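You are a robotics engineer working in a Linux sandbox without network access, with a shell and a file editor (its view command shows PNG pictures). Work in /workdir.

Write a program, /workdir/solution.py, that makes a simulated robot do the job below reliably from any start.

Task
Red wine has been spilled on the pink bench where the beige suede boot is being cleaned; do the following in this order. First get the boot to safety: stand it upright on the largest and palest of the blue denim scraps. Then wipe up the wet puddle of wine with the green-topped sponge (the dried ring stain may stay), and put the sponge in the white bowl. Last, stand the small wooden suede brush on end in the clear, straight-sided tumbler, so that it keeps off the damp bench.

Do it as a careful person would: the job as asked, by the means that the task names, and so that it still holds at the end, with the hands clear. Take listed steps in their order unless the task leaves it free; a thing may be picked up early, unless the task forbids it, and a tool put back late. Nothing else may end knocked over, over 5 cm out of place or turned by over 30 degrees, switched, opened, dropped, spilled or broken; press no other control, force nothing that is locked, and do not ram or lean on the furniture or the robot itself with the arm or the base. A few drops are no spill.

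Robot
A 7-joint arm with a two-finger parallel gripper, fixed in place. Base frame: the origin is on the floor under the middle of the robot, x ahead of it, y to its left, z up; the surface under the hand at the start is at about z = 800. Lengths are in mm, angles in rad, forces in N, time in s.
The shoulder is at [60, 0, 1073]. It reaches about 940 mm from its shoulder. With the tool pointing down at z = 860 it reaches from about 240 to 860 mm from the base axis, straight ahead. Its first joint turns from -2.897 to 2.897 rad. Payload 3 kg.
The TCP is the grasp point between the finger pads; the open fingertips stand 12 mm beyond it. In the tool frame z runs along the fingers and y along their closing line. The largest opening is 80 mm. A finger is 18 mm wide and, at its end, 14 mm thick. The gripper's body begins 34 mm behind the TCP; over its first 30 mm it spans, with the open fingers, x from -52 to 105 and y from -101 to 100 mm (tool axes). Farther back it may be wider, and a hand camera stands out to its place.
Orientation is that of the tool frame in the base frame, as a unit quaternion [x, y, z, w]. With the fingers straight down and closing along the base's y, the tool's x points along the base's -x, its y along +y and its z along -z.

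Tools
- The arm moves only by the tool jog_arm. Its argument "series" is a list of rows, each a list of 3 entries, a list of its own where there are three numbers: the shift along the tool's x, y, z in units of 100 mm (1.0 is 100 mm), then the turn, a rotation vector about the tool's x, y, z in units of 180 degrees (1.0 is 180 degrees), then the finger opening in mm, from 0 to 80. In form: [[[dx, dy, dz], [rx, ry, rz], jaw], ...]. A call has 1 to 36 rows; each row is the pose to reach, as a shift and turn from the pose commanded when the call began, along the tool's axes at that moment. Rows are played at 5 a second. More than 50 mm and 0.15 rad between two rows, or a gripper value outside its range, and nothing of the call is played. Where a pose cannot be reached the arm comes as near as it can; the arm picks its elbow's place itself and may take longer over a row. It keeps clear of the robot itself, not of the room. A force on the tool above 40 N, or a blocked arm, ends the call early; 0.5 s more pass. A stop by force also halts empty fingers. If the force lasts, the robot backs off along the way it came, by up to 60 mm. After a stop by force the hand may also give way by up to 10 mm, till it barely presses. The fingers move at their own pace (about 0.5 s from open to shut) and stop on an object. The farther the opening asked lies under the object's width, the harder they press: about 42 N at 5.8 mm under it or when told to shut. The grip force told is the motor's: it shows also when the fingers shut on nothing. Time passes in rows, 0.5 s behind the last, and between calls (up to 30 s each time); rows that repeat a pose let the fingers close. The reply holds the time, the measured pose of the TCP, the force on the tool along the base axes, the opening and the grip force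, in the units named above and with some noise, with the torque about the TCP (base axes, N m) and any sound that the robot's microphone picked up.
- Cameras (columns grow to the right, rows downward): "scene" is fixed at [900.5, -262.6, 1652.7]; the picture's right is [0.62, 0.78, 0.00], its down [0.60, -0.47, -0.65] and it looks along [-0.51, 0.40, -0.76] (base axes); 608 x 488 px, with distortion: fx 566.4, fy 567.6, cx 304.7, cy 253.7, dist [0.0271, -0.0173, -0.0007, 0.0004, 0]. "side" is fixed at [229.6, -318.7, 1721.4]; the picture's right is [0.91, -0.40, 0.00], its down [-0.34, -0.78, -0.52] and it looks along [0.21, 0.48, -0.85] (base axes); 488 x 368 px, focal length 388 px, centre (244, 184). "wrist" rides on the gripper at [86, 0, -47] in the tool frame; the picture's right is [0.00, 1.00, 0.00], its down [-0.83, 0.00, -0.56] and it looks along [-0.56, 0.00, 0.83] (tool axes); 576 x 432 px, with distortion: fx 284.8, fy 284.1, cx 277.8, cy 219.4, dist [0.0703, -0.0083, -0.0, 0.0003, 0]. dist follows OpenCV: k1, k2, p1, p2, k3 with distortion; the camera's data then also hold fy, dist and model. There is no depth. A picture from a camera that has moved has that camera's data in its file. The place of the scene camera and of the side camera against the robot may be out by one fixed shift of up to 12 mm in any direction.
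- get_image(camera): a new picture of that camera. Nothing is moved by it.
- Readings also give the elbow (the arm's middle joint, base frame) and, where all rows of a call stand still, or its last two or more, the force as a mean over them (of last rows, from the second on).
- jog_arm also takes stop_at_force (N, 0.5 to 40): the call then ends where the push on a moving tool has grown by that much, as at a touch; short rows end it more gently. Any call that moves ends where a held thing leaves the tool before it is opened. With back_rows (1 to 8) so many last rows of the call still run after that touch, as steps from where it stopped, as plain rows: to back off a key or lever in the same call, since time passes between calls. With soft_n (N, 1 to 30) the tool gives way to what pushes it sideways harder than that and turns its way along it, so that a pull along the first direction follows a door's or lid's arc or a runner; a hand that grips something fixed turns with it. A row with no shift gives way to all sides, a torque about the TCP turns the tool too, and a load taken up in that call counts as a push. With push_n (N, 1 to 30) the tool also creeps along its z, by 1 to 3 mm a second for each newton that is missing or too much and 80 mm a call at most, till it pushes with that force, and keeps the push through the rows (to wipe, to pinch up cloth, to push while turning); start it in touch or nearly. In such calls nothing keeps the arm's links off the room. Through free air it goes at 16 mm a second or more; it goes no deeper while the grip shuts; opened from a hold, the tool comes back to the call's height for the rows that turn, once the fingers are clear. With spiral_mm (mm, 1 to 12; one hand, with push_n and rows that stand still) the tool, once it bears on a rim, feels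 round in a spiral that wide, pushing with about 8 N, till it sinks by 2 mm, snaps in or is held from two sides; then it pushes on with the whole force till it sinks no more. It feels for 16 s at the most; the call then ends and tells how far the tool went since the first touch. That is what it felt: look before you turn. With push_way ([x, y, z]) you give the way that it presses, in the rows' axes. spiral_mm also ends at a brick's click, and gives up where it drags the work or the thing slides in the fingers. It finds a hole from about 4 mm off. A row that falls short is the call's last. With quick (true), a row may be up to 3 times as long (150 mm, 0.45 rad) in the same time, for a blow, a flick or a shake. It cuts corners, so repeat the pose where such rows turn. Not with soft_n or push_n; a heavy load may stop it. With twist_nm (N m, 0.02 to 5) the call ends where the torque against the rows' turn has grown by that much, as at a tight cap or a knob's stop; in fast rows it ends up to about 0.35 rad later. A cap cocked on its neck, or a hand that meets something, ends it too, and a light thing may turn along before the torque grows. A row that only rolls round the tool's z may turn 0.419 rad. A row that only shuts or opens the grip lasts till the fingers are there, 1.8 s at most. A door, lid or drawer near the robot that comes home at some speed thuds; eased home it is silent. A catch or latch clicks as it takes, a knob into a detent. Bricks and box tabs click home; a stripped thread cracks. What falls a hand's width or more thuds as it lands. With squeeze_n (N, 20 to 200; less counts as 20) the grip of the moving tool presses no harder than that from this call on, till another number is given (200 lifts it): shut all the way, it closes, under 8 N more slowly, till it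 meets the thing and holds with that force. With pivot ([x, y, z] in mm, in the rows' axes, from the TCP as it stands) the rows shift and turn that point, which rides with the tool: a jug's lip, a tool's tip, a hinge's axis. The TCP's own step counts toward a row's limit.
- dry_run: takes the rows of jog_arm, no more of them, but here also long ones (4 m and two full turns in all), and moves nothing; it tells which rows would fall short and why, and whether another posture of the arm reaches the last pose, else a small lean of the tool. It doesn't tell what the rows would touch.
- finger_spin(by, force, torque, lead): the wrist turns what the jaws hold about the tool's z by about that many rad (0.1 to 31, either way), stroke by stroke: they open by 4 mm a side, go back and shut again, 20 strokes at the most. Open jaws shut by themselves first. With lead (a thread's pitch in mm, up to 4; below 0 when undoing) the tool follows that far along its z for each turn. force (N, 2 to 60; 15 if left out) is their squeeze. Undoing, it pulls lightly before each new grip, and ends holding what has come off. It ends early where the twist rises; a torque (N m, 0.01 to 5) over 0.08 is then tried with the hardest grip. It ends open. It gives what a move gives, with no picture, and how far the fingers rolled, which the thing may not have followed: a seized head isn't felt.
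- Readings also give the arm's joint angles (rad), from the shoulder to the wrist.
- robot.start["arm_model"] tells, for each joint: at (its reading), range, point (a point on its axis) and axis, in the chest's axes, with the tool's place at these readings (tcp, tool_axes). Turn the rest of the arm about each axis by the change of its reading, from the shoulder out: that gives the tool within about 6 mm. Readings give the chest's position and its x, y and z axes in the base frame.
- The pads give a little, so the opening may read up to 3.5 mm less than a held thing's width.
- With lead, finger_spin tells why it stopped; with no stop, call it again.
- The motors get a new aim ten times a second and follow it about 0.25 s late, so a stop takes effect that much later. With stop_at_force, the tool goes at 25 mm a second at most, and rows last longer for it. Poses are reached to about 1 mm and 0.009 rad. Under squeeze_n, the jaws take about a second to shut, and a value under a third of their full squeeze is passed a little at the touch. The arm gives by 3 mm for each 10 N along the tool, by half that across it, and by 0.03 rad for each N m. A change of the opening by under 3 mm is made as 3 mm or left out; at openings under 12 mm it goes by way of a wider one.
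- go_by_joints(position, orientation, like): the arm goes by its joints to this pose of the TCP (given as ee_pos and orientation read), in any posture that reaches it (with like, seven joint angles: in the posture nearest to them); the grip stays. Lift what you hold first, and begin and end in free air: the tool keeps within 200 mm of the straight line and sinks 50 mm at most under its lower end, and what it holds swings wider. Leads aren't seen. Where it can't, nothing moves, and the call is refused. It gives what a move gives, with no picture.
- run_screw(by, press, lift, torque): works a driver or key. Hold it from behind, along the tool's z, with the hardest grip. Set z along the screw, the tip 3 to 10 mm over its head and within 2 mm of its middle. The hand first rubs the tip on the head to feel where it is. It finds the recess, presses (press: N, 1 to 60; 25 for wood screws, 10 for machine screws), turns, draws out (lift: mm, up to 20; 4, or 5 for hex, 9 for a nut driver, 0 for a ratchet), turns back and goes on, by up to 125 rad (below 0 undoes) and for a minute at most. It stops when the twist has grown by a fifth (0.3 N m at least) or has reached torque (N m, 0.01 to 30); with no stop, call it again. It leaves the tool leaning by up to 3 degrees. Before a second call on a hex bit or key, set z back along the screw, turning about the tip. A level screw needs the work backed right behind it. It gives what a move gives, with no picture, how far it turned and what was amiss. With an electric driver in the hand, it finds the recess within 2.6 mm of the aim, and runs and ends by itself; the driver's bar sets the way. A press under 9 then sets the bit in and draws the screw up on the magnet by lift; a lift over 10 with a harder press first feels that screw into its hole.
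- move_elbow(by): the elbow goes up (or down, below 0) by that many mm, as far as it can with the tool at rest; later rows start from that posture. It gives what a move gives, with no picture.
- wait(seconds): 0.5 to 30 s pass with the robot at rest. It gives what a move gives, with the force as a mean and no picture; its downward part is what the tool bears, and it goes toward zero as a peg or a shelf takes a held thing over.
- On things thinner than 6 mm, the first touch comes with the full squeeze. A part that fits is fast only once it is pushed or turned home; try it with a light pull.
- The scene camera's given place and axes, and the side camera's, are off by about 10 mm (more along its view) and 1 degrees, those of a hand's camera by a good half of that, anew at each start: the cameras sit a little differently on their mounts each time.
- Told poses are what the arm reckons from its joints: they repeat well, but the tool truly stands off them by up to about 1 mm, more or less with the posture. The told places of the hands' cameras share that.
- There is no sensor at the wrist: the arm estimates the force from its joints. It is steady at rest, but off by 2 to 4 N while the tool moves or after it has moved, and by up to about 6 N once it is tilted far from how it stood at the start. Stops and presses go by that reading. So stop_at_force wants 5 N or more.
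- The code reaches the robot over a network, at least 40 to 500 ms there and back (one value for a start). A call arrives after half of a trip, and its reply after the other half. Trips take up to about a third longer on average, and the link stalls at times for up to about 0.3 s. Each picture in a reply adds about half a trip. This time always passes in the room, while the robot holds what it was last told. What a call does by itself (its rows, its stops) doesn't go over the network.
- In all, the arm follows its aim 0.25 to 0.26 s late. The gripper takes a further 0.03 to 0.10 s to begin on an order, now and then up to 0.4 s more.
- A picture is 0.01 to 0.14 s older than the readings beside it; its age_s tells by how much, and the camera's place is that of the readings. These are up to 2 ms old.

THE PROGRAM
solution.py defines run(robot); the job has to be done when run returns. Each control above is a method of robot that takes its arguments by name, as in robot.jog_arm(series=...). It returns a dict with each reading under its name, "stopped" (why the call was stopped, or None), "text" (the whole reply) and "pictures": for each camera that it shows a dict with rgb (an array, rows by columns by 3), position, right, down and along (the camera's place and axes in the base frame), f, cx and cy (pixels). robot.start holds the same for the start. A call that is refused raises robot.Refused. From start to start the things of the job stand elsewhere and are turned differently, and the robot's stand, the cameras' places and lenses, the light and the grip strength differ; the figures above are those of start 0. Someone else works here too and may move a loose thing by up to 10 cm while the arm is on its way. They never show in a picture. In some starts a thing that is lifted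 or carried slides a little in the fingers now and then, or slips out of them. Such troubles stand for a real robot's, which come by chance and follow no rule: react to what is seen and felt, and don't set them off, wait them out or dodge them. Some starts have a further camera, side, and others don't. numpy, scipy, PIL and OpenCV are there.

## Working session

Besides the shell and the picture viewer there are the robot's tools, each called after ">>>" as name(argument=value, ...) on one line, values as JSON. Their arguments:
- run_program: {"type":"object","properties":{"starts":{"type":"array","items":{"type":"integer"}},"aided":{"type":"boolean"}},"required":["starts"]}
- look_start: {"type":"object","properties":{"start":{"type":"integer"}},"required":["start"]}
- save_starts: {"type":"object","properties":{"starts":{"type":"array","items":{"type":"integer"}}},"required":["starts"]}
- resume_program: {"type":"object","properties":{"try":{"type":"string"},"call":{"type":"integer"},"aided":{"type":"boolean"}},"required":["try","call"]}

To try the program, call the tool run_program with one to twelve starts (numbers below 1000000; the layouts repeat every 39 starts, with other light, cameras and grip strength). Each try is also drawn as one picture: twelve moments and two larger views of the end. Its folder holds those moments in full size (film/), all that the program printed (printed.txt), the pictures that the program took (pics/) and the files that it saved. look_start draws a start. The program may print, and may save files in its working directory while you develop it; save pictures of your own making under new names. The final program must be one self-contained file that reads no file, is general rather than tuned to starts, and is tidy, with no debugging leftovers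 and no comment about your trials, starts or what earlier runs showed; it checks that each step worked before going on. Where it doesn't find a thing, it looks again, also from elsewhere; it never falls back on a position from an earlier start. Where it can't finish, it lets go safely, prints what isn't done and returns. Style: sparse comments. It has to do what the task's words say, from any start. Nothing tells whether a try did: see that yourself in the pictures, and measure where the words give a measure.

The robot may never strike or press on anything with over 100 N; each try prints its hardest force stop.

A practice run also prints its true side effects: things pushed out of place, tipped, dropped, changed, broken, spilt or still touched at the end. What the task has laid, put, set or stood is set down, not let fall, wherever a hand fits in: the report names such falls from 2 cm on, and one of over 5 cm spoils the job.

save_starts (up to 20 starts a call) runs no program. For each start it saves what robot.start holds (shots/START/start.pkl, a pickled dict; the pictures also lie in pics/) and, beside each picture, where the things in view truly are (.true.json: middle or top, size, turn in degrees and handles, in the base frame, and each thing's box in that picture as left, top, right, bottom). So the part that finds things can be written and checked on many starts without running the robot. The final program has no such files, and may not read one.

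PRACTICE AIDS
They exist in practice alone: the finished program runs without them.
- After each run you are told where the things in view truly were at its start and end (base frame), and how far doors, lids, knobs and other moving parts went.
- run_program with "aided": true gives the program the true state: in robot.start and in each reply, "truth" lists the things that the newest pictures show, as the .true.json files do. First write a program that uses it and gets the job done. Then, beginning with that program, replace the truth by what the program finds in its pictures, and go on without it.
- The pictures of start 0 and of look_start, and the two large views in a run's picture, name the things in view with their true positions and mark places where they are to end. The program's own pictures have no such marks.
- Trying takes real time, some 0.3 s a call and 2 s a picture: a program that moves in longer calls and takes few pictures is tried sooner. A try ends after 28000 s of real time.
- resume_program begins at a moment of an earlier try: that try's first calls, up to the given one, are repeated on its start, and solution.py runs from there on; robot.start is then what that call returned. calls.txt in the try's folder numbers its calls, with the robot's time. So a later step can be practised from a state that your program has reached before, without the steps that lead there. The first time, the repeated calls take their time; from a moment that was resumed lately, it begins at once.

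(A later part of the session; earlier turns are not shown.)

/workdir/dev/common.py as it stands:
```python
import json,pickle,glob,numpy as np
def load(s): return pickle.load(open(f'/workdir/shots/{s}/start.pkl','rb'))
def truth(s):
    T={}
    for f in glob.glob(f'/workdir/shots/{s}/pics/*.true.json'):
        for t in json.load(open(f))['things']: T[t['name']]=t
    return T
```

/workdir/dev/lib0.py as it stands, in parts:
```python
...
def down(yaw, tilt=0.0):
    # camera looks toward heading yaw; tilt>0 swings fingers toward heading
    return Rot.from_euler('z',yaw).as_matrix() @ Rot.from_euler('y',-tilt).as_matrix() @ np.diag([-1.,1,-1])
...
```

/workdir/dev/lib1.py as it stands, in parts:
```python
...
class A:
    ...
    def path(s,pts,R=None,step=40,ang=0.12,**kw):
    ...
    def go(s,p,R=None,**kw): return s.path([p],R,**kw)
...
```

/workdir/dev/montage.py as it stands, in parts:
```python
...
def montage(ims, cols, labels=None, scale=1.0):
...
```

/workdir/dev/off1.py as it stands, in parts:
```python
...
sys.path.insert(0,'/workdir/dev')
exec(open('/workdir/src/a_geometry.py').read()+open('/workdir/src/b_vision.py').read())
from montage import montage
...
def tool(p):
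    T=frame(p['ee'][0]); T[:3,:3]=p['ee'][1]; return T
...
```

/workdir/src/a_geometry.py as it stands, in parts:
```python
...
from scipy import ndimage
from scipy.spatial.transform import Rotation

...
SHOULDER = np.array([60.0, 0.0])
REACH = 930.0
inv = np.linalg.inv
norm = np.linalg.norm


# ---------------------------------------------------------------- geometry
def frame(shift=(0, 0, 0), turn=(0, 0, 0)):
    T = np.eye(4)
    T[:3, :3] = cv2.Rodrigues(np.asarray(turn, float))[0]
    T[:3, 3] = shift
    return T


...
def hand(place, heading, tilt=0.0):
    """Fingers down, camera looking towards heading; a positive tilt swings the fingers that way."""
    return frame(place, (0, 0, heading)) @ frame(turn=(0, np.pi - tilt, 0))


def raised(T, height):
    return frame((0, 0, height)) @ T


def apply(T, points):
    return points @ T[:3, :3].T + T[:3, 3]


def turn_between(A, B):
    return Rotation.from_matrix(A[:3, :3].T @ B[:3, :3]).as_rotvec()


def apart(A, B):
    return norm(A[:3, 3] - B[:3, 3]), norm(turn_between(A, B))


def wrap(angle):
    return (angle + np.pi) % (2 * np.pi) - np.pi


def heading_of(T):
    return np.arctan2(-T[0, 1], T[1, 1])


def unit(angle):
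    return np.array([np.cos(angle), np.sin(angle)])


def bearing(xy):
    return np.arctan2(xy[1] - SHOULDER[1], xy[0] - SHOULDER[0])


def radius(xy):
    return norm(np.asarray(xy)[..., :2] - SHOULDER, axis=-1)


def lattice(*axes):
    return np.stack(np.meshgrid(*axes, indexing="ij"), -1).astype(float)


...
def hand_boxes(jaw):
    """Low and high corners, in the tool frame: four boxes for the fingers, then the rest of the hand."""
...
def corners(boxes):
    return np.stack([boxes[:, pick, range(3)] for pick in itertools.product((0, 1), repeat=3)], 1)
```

View /workdir/start0/pics/000_scene.png

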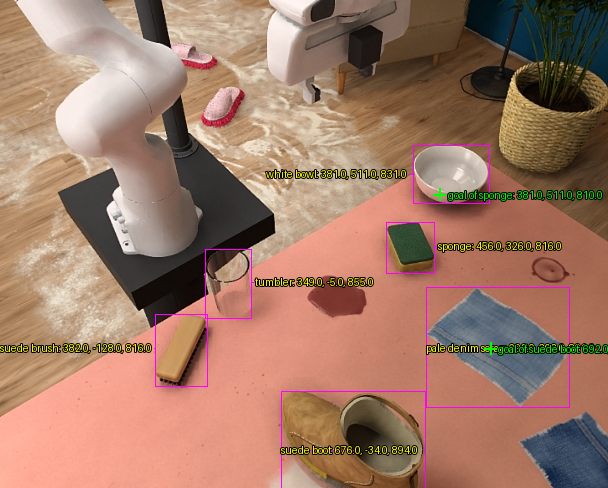

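View /workdir/start0/pics/000_wrist.png

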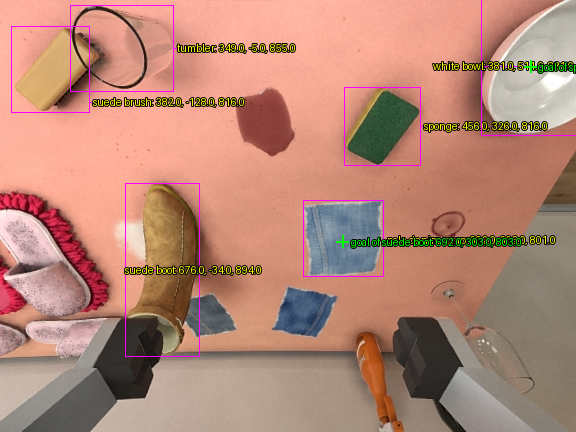

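```bash
cd /workdir && cat dev/montage.py && python3 - <<'E'
import sys; sys.path.insert(0,'dev')
from common import *
from montage import montage
import cv2
ims=[load(s)['pictures']['wrist']['rgb'][...,::-1].copy() for s in range(20)]
cv2.imwrite('view/m.png',montage(ims,5,[str(s) for s in range(20)],0.6))
for s in range(39):
    st=load(s); T=truth(s)
    def f(n):
        if n not in T: return '   ?    '
        c=T[n]['centre']; return '%3d@%4d'%(np.hypot(c[0]-60,c[1]),np.degrees(np.arctan2(c[1],c[0]-60)))+('/%4d'%T[n]['yaw'] if n in('suede boot','suede brush') else '')
    print(s,np.round(st['ee_pos']).astype(int),list(st['pictures']).__len__(),*[f(n) for n in ('suede boot','pale denim scrap','sponge','white bowl','suede brush','tumbler')])
E
```

```text
import sys, pickle, cv2, numpy as np
def montage(ims, cols, labels=None, scale=1.0):
    ims=[cv2.resize(i,None,fx=scale,fy=scale,interpolation=cv2.INTER_AREA if scale<1 else cv2.INTER_CUBIC) if scale!=1 else i.copy() for i in ims]
    ims=[cv2.cvtColor(i,cv2.COLOR_GRAY2BGR) if i.ndim==2 else i for i in ims]
    h=max(i.shape[0] for i in ims); w=max(i.shape[1] for i in ims)
    rows=(len(ims)+cols-1)//cols
    out=np.zeros((rows*h,cols*w,3),np.uint8)
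    for k,i in enumerate(ims):
        r,c=divmod(k,cols)
        out[r*h:r*h+i.shape[0],c*w:c*w+i.shape[1]]=i
        if labels: cv2.putText(out,str(labels[k]),(c*w+4,r*h+18),0,0.6,(0,255,255),2)
    return out
if __name__=='__main__':
    cam=sys.argv[1]; ids=[int(x) for x in sys.argv[3:]]
    ims=[]
    for s in ids:
        st=pickle.load(open(f'shots/{s}/start.pkl','rb'))
        ims.append(st['pictures'][cam]['rgb'][:,:,::-1].copy())
    cv2.imwrite(sys.argv[2],montage(ims,3,ids))
0 [ 409  170 1217] 3 616@  -3/-176 700@  25 512@  39 603@  57 346@ -21/ 126 289@   0
1 [ 324  275 1140] 3 623@  -9/-113 616@  19 415@  54 620@  44 446@  -2/ -80 485@ -26
2 [ 176  518 1176] 3 627@  55/-147 713@  69 485@  85 786@  84 415@  17/-176 497@  33
3 [ 262  309 1229] 3 613@  -5/-108 634@  23 467@  24 504@  55 415@ -31/  59 273@ -25
4 [ 336  262 1228] 3 636@   2/  24 700@  25 387@  40 625@  56 479@ -32/ 112 303@ -15
5 [ 477   88 1167] 3 732@  -5/ -95 746@  23 561@  29 751@  52 338@   6/-168 552@   4
6 [ 206  423 1150] 3 745@  42/ 154 741@  64 561@  68 616@  93 562@  48/ -22 423@  12
7 [ 106  372 1213] 3 718@  41/  48 759@  67 575@  80 689@  91 550@  18/ -44 495@  38
8 [ 341 -159 1192] 3 578@  -2/ 176 656@  27 475@  46 667@  52 407@ -37/ 155 261@ -22
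9 [ 352 -195 1130] 3 633@ -53/  24 635@ -25 670@ -15 588@  10 495@ -77/-112 401@ -52
10 [ 492  -46 1165] 3 754@  14/  45 756@  37 586@  34 578@  56 763@ -13/ -58 564@  -1
11 [ 338  380 1166] 3 518@  -9/ -58 634@  23 359@  47 594@  50 333@ -28/ 157 273@  -9
12 [ 259  384 1166] 3 671@   0/  52 700@  25 343@  34 661@  59 436@   3/ 131 406@ -27
13 [ 430   69 1215] 3 624@  33/   4 648@  67 375@  87 588@  90 497@   4/ -74 282@  14
14 [ 389  138 1127] 3 707@  39/  27 780@  71 577@  78 779@  93 535@  20/ -90 579@  59
15 [ 441  228 1164] 3 561@  38/  79 713@  69 564@  77 763@  86 313@  45/  -4 511@  15
16 [  55  517 1176] 3 632@  37/-174 668@  71 408@  88 653@  95 456@  34/ 120 361@   2
17 [ -38  484 1222] 3 623@  36/  42 713@  69 525@  80 824@  84 435@   4/ 110 502@  19
18 [ 362  346 1195] 3 659@  45/ 128 780@  71 614@  74 785@  91 528@  14/ -88 373@  40
19 [ 507  -57 1229] 3 633@  -4/-166 680@  21 511@  12 623@  51 514@ -43/-172 279@  -8
20 [ 401   38 1174] 3 511@  -4/ -98 634@  23 480@  33 576@  56 303@ -34/ 175 270@ -18
21 [ 500   42 1165] 3 741@  42/ 118 741@  64 589@  75 637@  94 560@   6/ 105 412@  15
22 [ 285  324 1209] 3 539@   5/-157 634@  23 369@  44 612@  51 404@ -47/ -18 361@ -24
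23 [ 478   83 1126] 3 658@  18/-148 749@  44 472@  40 536@  68 537@   5/ -36 644@  -2
24 [ -12  452 1206] 3 665@  34/-135 759@  67 615@  77 790@  90 459@  48/-110 437@  25
25 [ 153  352 1154] 3 622@  47/ 136 648@  67 457@  95 709@  90 413@   9/-106 275@  72
26 [ 163  356 1139] 3 705@  28/ -41 756@  52 471@  53 716@  69 469@  15/  18 586@  -1
27 [  69  399 1156] 3 669@  47/  20 741@  64 418@  74 617@  94 662@  29/-135 436@  40
28 [ 430 -133 1197] 3 495@ -10/ -46 634@  23 401@  43 749@  45 277@  -5/-141 320@ -35
29 [ 359  416 1144] 3 636@ -17/   0 634@  23 438@  35 582@  59 465@ -30/ -77 340@ -11
30 [ 129  354 1144] 3 657@  33/-136 713@  69 445@  84 789@  84 470@  25/ -13 360@  48
31 [  60  434 1201] 3 596@  41/  23 736@  73 573@  89 760@  93 390@  11/  40 316@  51
32 [ 523 -133 1231] 3 669@  -8/ 100 680@  21 473@  32 575@  57 450@ -24/-158 377@  -8
33 [ 411 -295 1224] 3 545@ -60/ 131 635@ -25 349@  -4 572@   7 416@ -95/ 170 488@ -84
34 [ 403 -129 1126] 3 589@ -49/  24 700@ -23 577@  -6 651@  10 302@ -46/  89 460@ -60
35 [ -39  492 1200] 3 665@  47/ -28 736@  73 557@  79 651@  95 457@  10/-148 568@  66
36 [ 546   71 1156] 3 546@  -9/ 105 680@  21 437@  49 595@  54 495@ -44/ -57 404@ -16
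37 [ 417 -180 1229] 3 536@ -11/ -35 616@  19 378@  29 440@  54 513@ -42/ 154 331@ -12
38 [ 309  251 1178] 3 653@  39/ -85 713@  69 474@  80 566@  96 419@   6/-120 349@  17
```

View /workdir/view/m.png

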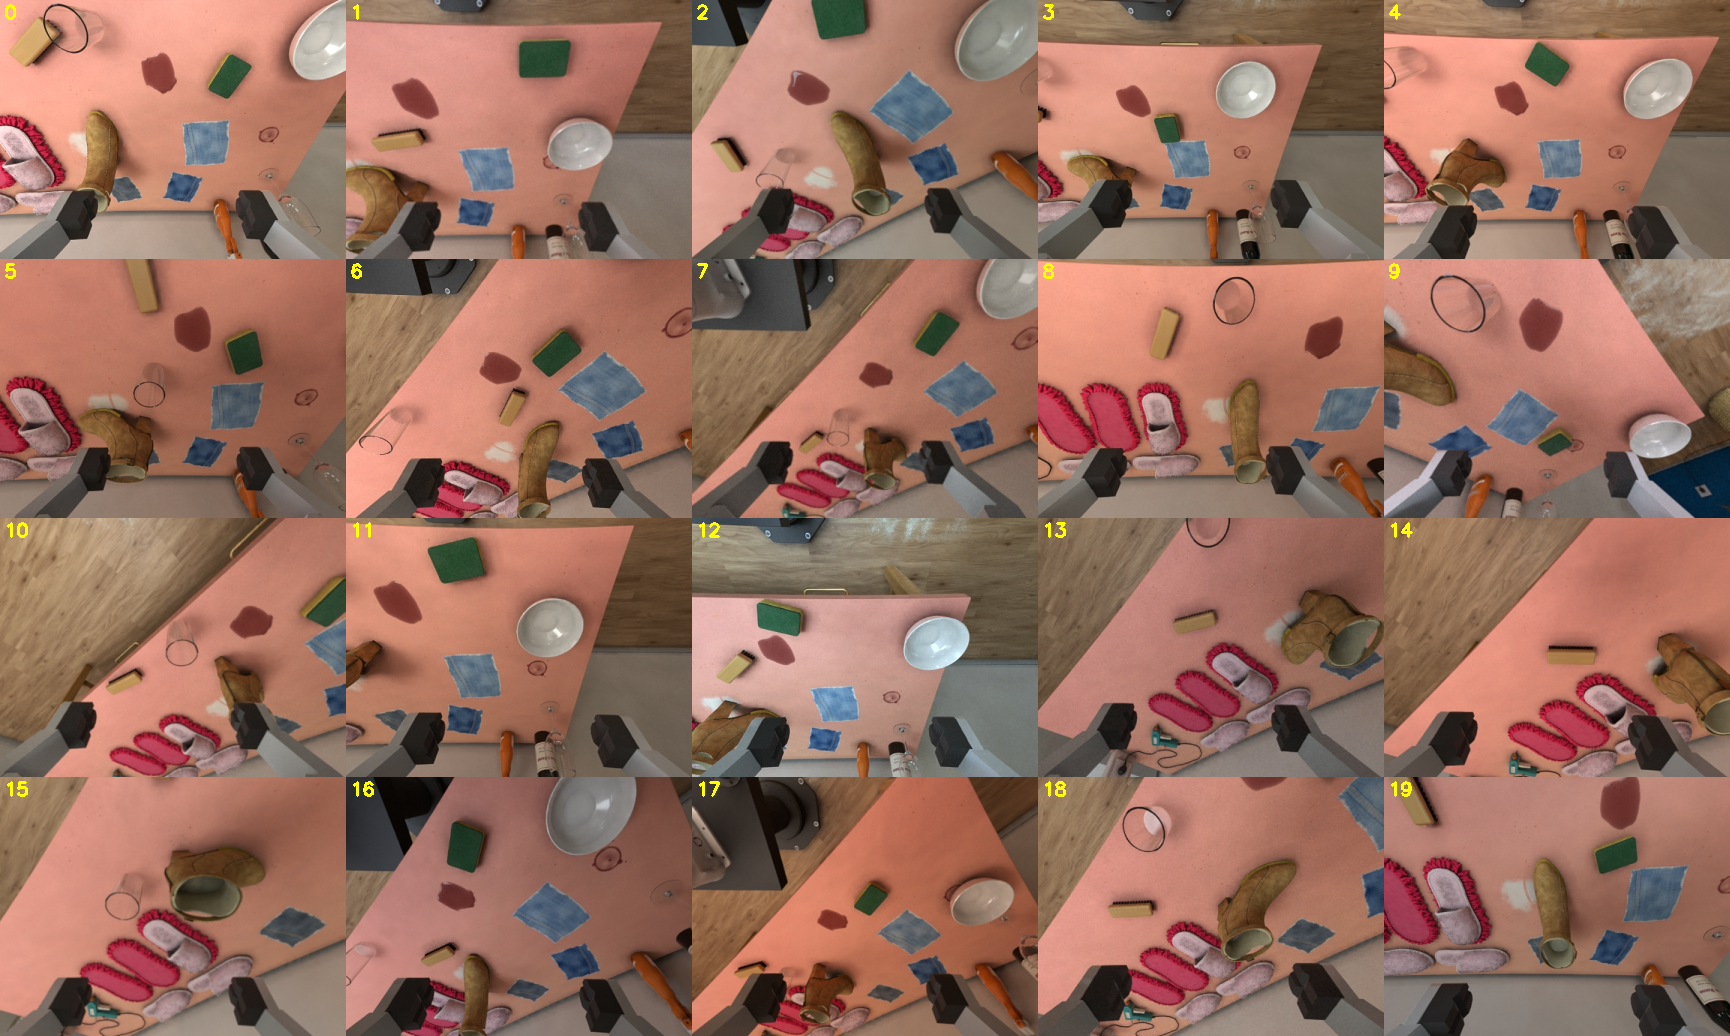

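```bash
cd /workdir && cat > src/c_arm.py <<'E'
# ---------------------------------------------------------------- the arm

class Trouble(Exception):
    """A step did not go as planned."""


def worry(gap):
    """The cost of passing within a gap of something."""
    return np.inf if gap < 4 else max(60 / gap - 60 / AMPLE, 0)


def choose(options, strain):
    """The best of (cost, option) pairs; the strain is worked out only where it can matter."""
    lowest, best = np.inf, None
    for count, (cost, option) in enumerate(sorted(options, key=lambda pair: pair[0])):
        if cost >= lowest - 0.01 * count:
            break
        total = cost + strain(option)
        if total < lowest:
            lowest, best = total, option
    if best is None:
        raise Trouble("there is no clear way for the arm")
    return best


def glide(A, B, step=40.0, bulge=0.0, long_way=False):
    """Poses from A to B, turning about the vertical and bowing sideways by the bulge."""
    spin = wrap(heading_of(B) - heading_of(A))
    spin -= 2 * np.pi * np.sign(spin) * long_way
    lean = turn_between(frame(turn=(0, 0, spin)) @ A, B)
    chord = B[:3, 3] - A[:3, 3]
    side = bulge * np.cross(chord, (0, 0, 1)) / max(norm(chord), 1)
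    count = int(max(np.hypot(norm(chord), np.pi * bulge) / step, (abs(spin) + norm(lean)) / (0.003 * step))) + 1
    poses = []
    for s in np.linspace(0, 1, count + 1)[1:]:
        poses.append(frame(turn=(0, 0, spin * s)) @ A @ frame(turn=lean * s))
        poses[-1][:3, 3] = A[:3, 3] + chord * s + side * np.sin(np.pi * s)
    return poses


def through(poses, step=40.0):
    return [T for A, B in zip(poses, poses[1:]) for T in glide(A, B, step)]


def at_least(T, z):
    return raised(T, max(z - T[2, 3], 0))


def overhead(T):
    """An easy pose in the free air, near to straight above T."""
    place = SHOULDER + unit(bearing(T[:2, 3])) * np.clip(radius(T[:2, 3]), 360, 680)
    return hand((*place, max(T[2, 3], FREE_AIR)), heading_of(T))


class Chain:
    """The arm's joints, to tell beforehand which ways it can go."""
    POLE = np.array([-176.0, 162.0])

    def __init__(self, start):
        model, chest = start["arm_model"], np.array(start["chest position"], float)
        self.at, (self.low, self.high) = np.array(model["at"]), np.array(model["range"]).T
        self.points = np.array(model["point"]) + chest
        self.axes = np.array(model["axis"]) / norm(model["axis"], axis=1, keepdims=True)
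        self.tool = frame(np.array(model["tcp"]) + chest)
        self.tool[:3, :3] = np.array(model["tool_axes"]).T

    def forward(self, q):
        T, points, axes = np.eye(4), [], []
        for point, axis, angle in zip(self.points, self.axes, q - self.at):
            points.append(apply(T, point))
            axes.append(T[:3, :3] @ axis)
            joint = frame(turn=axis * angle)
            joint[:3, 3] = point - joint[:3, :3] @ point
            T = T @ joint
        return T @ self.tool, np.array(points), np.array(axes)

    def solve(self, goal, q):
        for _ in range(25):
            T, points, axes = self.forward(q)
            error = np.r_[(goal - T)[:3, 3] / 300, cv2.Rodrigues(goal[:3, :3] @ T[:3, :3].T)[0].ravel()]
            if norm(error) < 0.01:
                return q, points
            J = np.vstack([np.cross(axes, T[:3, 3] - points).T / 300, axes.T])
            q = q + J.T @ np.linalg.solve(J @ J.T + 1e-3 * np.eye(6), error * min(1, 0.4 / norm(error)))
            q = np.clip(q, self.low, self.high)
        return None, None

    def posture(self, T, swivel=0.0):
        """Joint angles with the elbow up, for a pose with the fingers about down."""
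        azimuth = bearing(T[:2, 3])
        middle = (self.low[6] + self.high[6]) / 2
        roll = np.clip(wrap(azimuth - heading_of(T) - middle) + middle, self.low[6], self.high[6])
        return self.solve(T, np.array([azimuth - swivel, 0, swivel, 2.0, 0, 1.1, roll]))[0]

    def room(self, q, poses, obstacles):
        """The least room, in mm or hundredths of a radian, that joints and links have along the poses."""
        least = AMPLE
        for T in poses:
            q, points = (None, None) if q is None else self.solve(T, q)
            if q is None:
                return 0.0
            elbow, wrist, flange = points[3], points[4], points[6]
            links = np.vstack([np.linspace(elbow, wrist, 7), flange, T[:3, 3] - 70 * T[:3, 2]])
            column = np.minimum(links[3:], (np.inf, np.inf, points[0, 2])) * (0, 0, 1) + (*SHOULDER, 0)
            least = min(least, 100 * min((q - self.low).min(), (self.high - q).min(), q[3] - 0.4),
                        norm(links[:, :2] - self.POLE, axis=1).min() - 125,
                        norm(links[3:] - column, axis=1).min() - 180,
                        obstacles.query(links[:-1], distance_upper_bound=70 + AMPLE)[0].min() - 70)
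            if least < 4:
                break
        return least


class Arm:
    def __init__(self, robot):
        self.robot, self.chain, self.jaw = robot, Chain(robot.start), 80.0
        self.note(robot.start)

    def note(self, reply):
        self.pose = frame(reply["ee_pos"])
        self.pose[:3, :3] = Rotation.from_quat(reply["orientation"]).as_matrix()
        self.q = np.array(reply["joint angles"], float)
        self.width, self.squeeze = reply["grip_width"], reply["grasp_force"]
        return reply.get("stopped")

    def rows(self, poses):
        return [[(apply(inv(self.pose), T[:3, 3]) / 100).tolist(), (turn_between(self.pose, T) / np.pi).tolist(),
                 self.jaw] for T in poses]

    def can_follow(self, poses):
        return not self.robot.dry_run(series=self.rows(poses[::-len(poses) // 30][::-1])).get("would fall short")

    def play(self, poses, **options):
        """Follow the poses; the reason if the robot stopped on the way."""
        while poses:
            count = sum(1 for _ in itertools.takewhile(lambda T: apart(self.pose, T)[1] < 2.8, poses[:36]))
            stopped = self.note(self.robot.jog_arm(series=self.rows(poses[:count]), **options))
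            if stopped:
                return stopped
            distance, angle = apart(self.pose, poses[count - 1])
            if distance > (30 if "push_n" in options else 7) or angle > 0.08:
                return "the arm fell short"
            poses = poses[count:]
        return None

    def follow(self, poses, **options):
        stopped = self.play(poses, **options)
        if stopped:
            raise Trouble(stopped)

    def move(self, *goals, step=40.0):
        self.follow(through([self.pose, *goals], step))

    def touch(self, goal, force):
        """Go slowly to the goal or till something pushes back; how far short of it the hand is."""
        stopped = self.play(glide(self.pose, goal, 4.0)[:-1] + [goal], stop_at_force=force)
        if stopped and "force" not in stopped:
            raise Trouble(stopped)
        return apart(self.pose, goal)[0]

    def grip(self, jaw):
        self.jaw = float(jaw)
        for _ in range(4):
            if not self.note(self.robot.jog_arm(series=self.rows([self.pose] * 3))):
                break

    def rise(self):
        if self.pose[2, 3] < FREE_AIR - 5:
            self.play(glide(self.pose, at_least(self.pose, TALLEST + 20)))
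            self.move(overhead(self.pose))

    def swing(self, goal, q):
        """Go through the free air to a pose, in the posture q."""
        self.rise()
        try:
            self.note(self.robot.go_by_joints(position=goal[:3, 3].tolist(), like=q.tolist(),
                                              orientation=Rotation.from_matrix(goal[:3, :3]).as_quat().tolist()))
        except self.robot.Refused:
            self.follow(glide(self.pose, goal, long_way=abs(q[6] - q[0] - self.q[6] + self.q[0]) > np.pi))

E
python3 - <<'E'
import re
s=open('/workdir/src/a_geometry.py').read()
s=s.replace("REACH = 930.0\n","REACH = 930.0\nTALLEST = 990.0\nFREE_AIR = 1100.0\nAMPLE = 35.0\n")
s=s.replace("from scipy.spatial.transform","from scipy.spatial import cKDTree\nfrom scipy.spatial.transform")
s+='''

def hand_points(jaw):
    """Points on the skin of the fingers, and of the rest of the hand."""
    skins = []
    for low, high in hand_boxes(jaw):
        points = lattice(*[np.linspace(a, b, int((b - a) / 15) + 2) for a, b in zip(low, high)]).reshape(-1, 3)
        skins.append(points[((points == low) | (points == high)).any(1)])
    return np.vstack(skins[:4]), np.vstack(skins[4:])


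'''
s=s.replace("range(3)] for pick in itertools.product((0, 1), repeat=3)], 1)\n\n\n\n","range(3)] for pick in itertools.product((0, 1), repeat=3)], 1)\n\n\n")
open('/workdir/src/a_geometry.py','w').write(s)
E
tail -22 src/a_geometry.py; grep -h "would fall\|out of reach" runs/*/trace.txt | cut -c1-420 | head -8
```

```text
    return np.array([
        [[-9, w, -12], [9, w + 14, 12]], [[-9, -w - 14, -12], [9, -w, 12]],
        [[-11, w, -36], [11, w + 26, -12]], [[-11, -w - 26, -36], [11, -w, -12]],
        [[-22, -102, -70], [22, 102, -34]], [[-32, -102, -126], [32, 102, -70]],
        [[-54, -16, -104], [-20, 16, -60]], [[72, -17, -76], [110, 17, -34]], [[30, -8, -105], [80, 8, -58]],
        [[-46, -46, -290], [46, 46, -100]], [[-32, -92, -150], [32, 0, -100]]], float)


def corners(boxes):
    return np.stack([boxes[:, pick, range(3)] for pick in itertools.product((0, 1), repeat=3)], 1)



def hand_points(jaw):
    """Points on the skin of the fingers, and of the rest of the hand."""
    skins = []
    for low, high in hand_boxes(jaw):
        points = lattice(*[np.linspace(a, b, int((b - a) / 15) + 2) for a, b in zip(low, high)]).reshape(-1, 3)
        skins.append(points[((points == low) | (points == high)).any(1)])
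    return np.vstack(skins[:4]), np.vstack(skins[4:])


 34.6 go [350   3 941] [350.3, 3.3, 968.9] F [1.2, -0.6, 2.9] T [0.4, 0.09, -0.07] w 40.0 42.5  out of reach, approached as far as the arm can=row 4 (row 4: the arm would meet the robot's body; short by 7.0 mm and 0.0 rad)
 38.5 go [350   3 911] [350.7, 3.4, 958.8] F [1.9, 0.2, 3.4] T [0.28, 0.21, -0.15] w 40.0 42.1  out of reach, approached as far as the arm can=row 7 (row 7: the arm would meet the robot's body; short by 4.0 mm and 0.0 rad)
```

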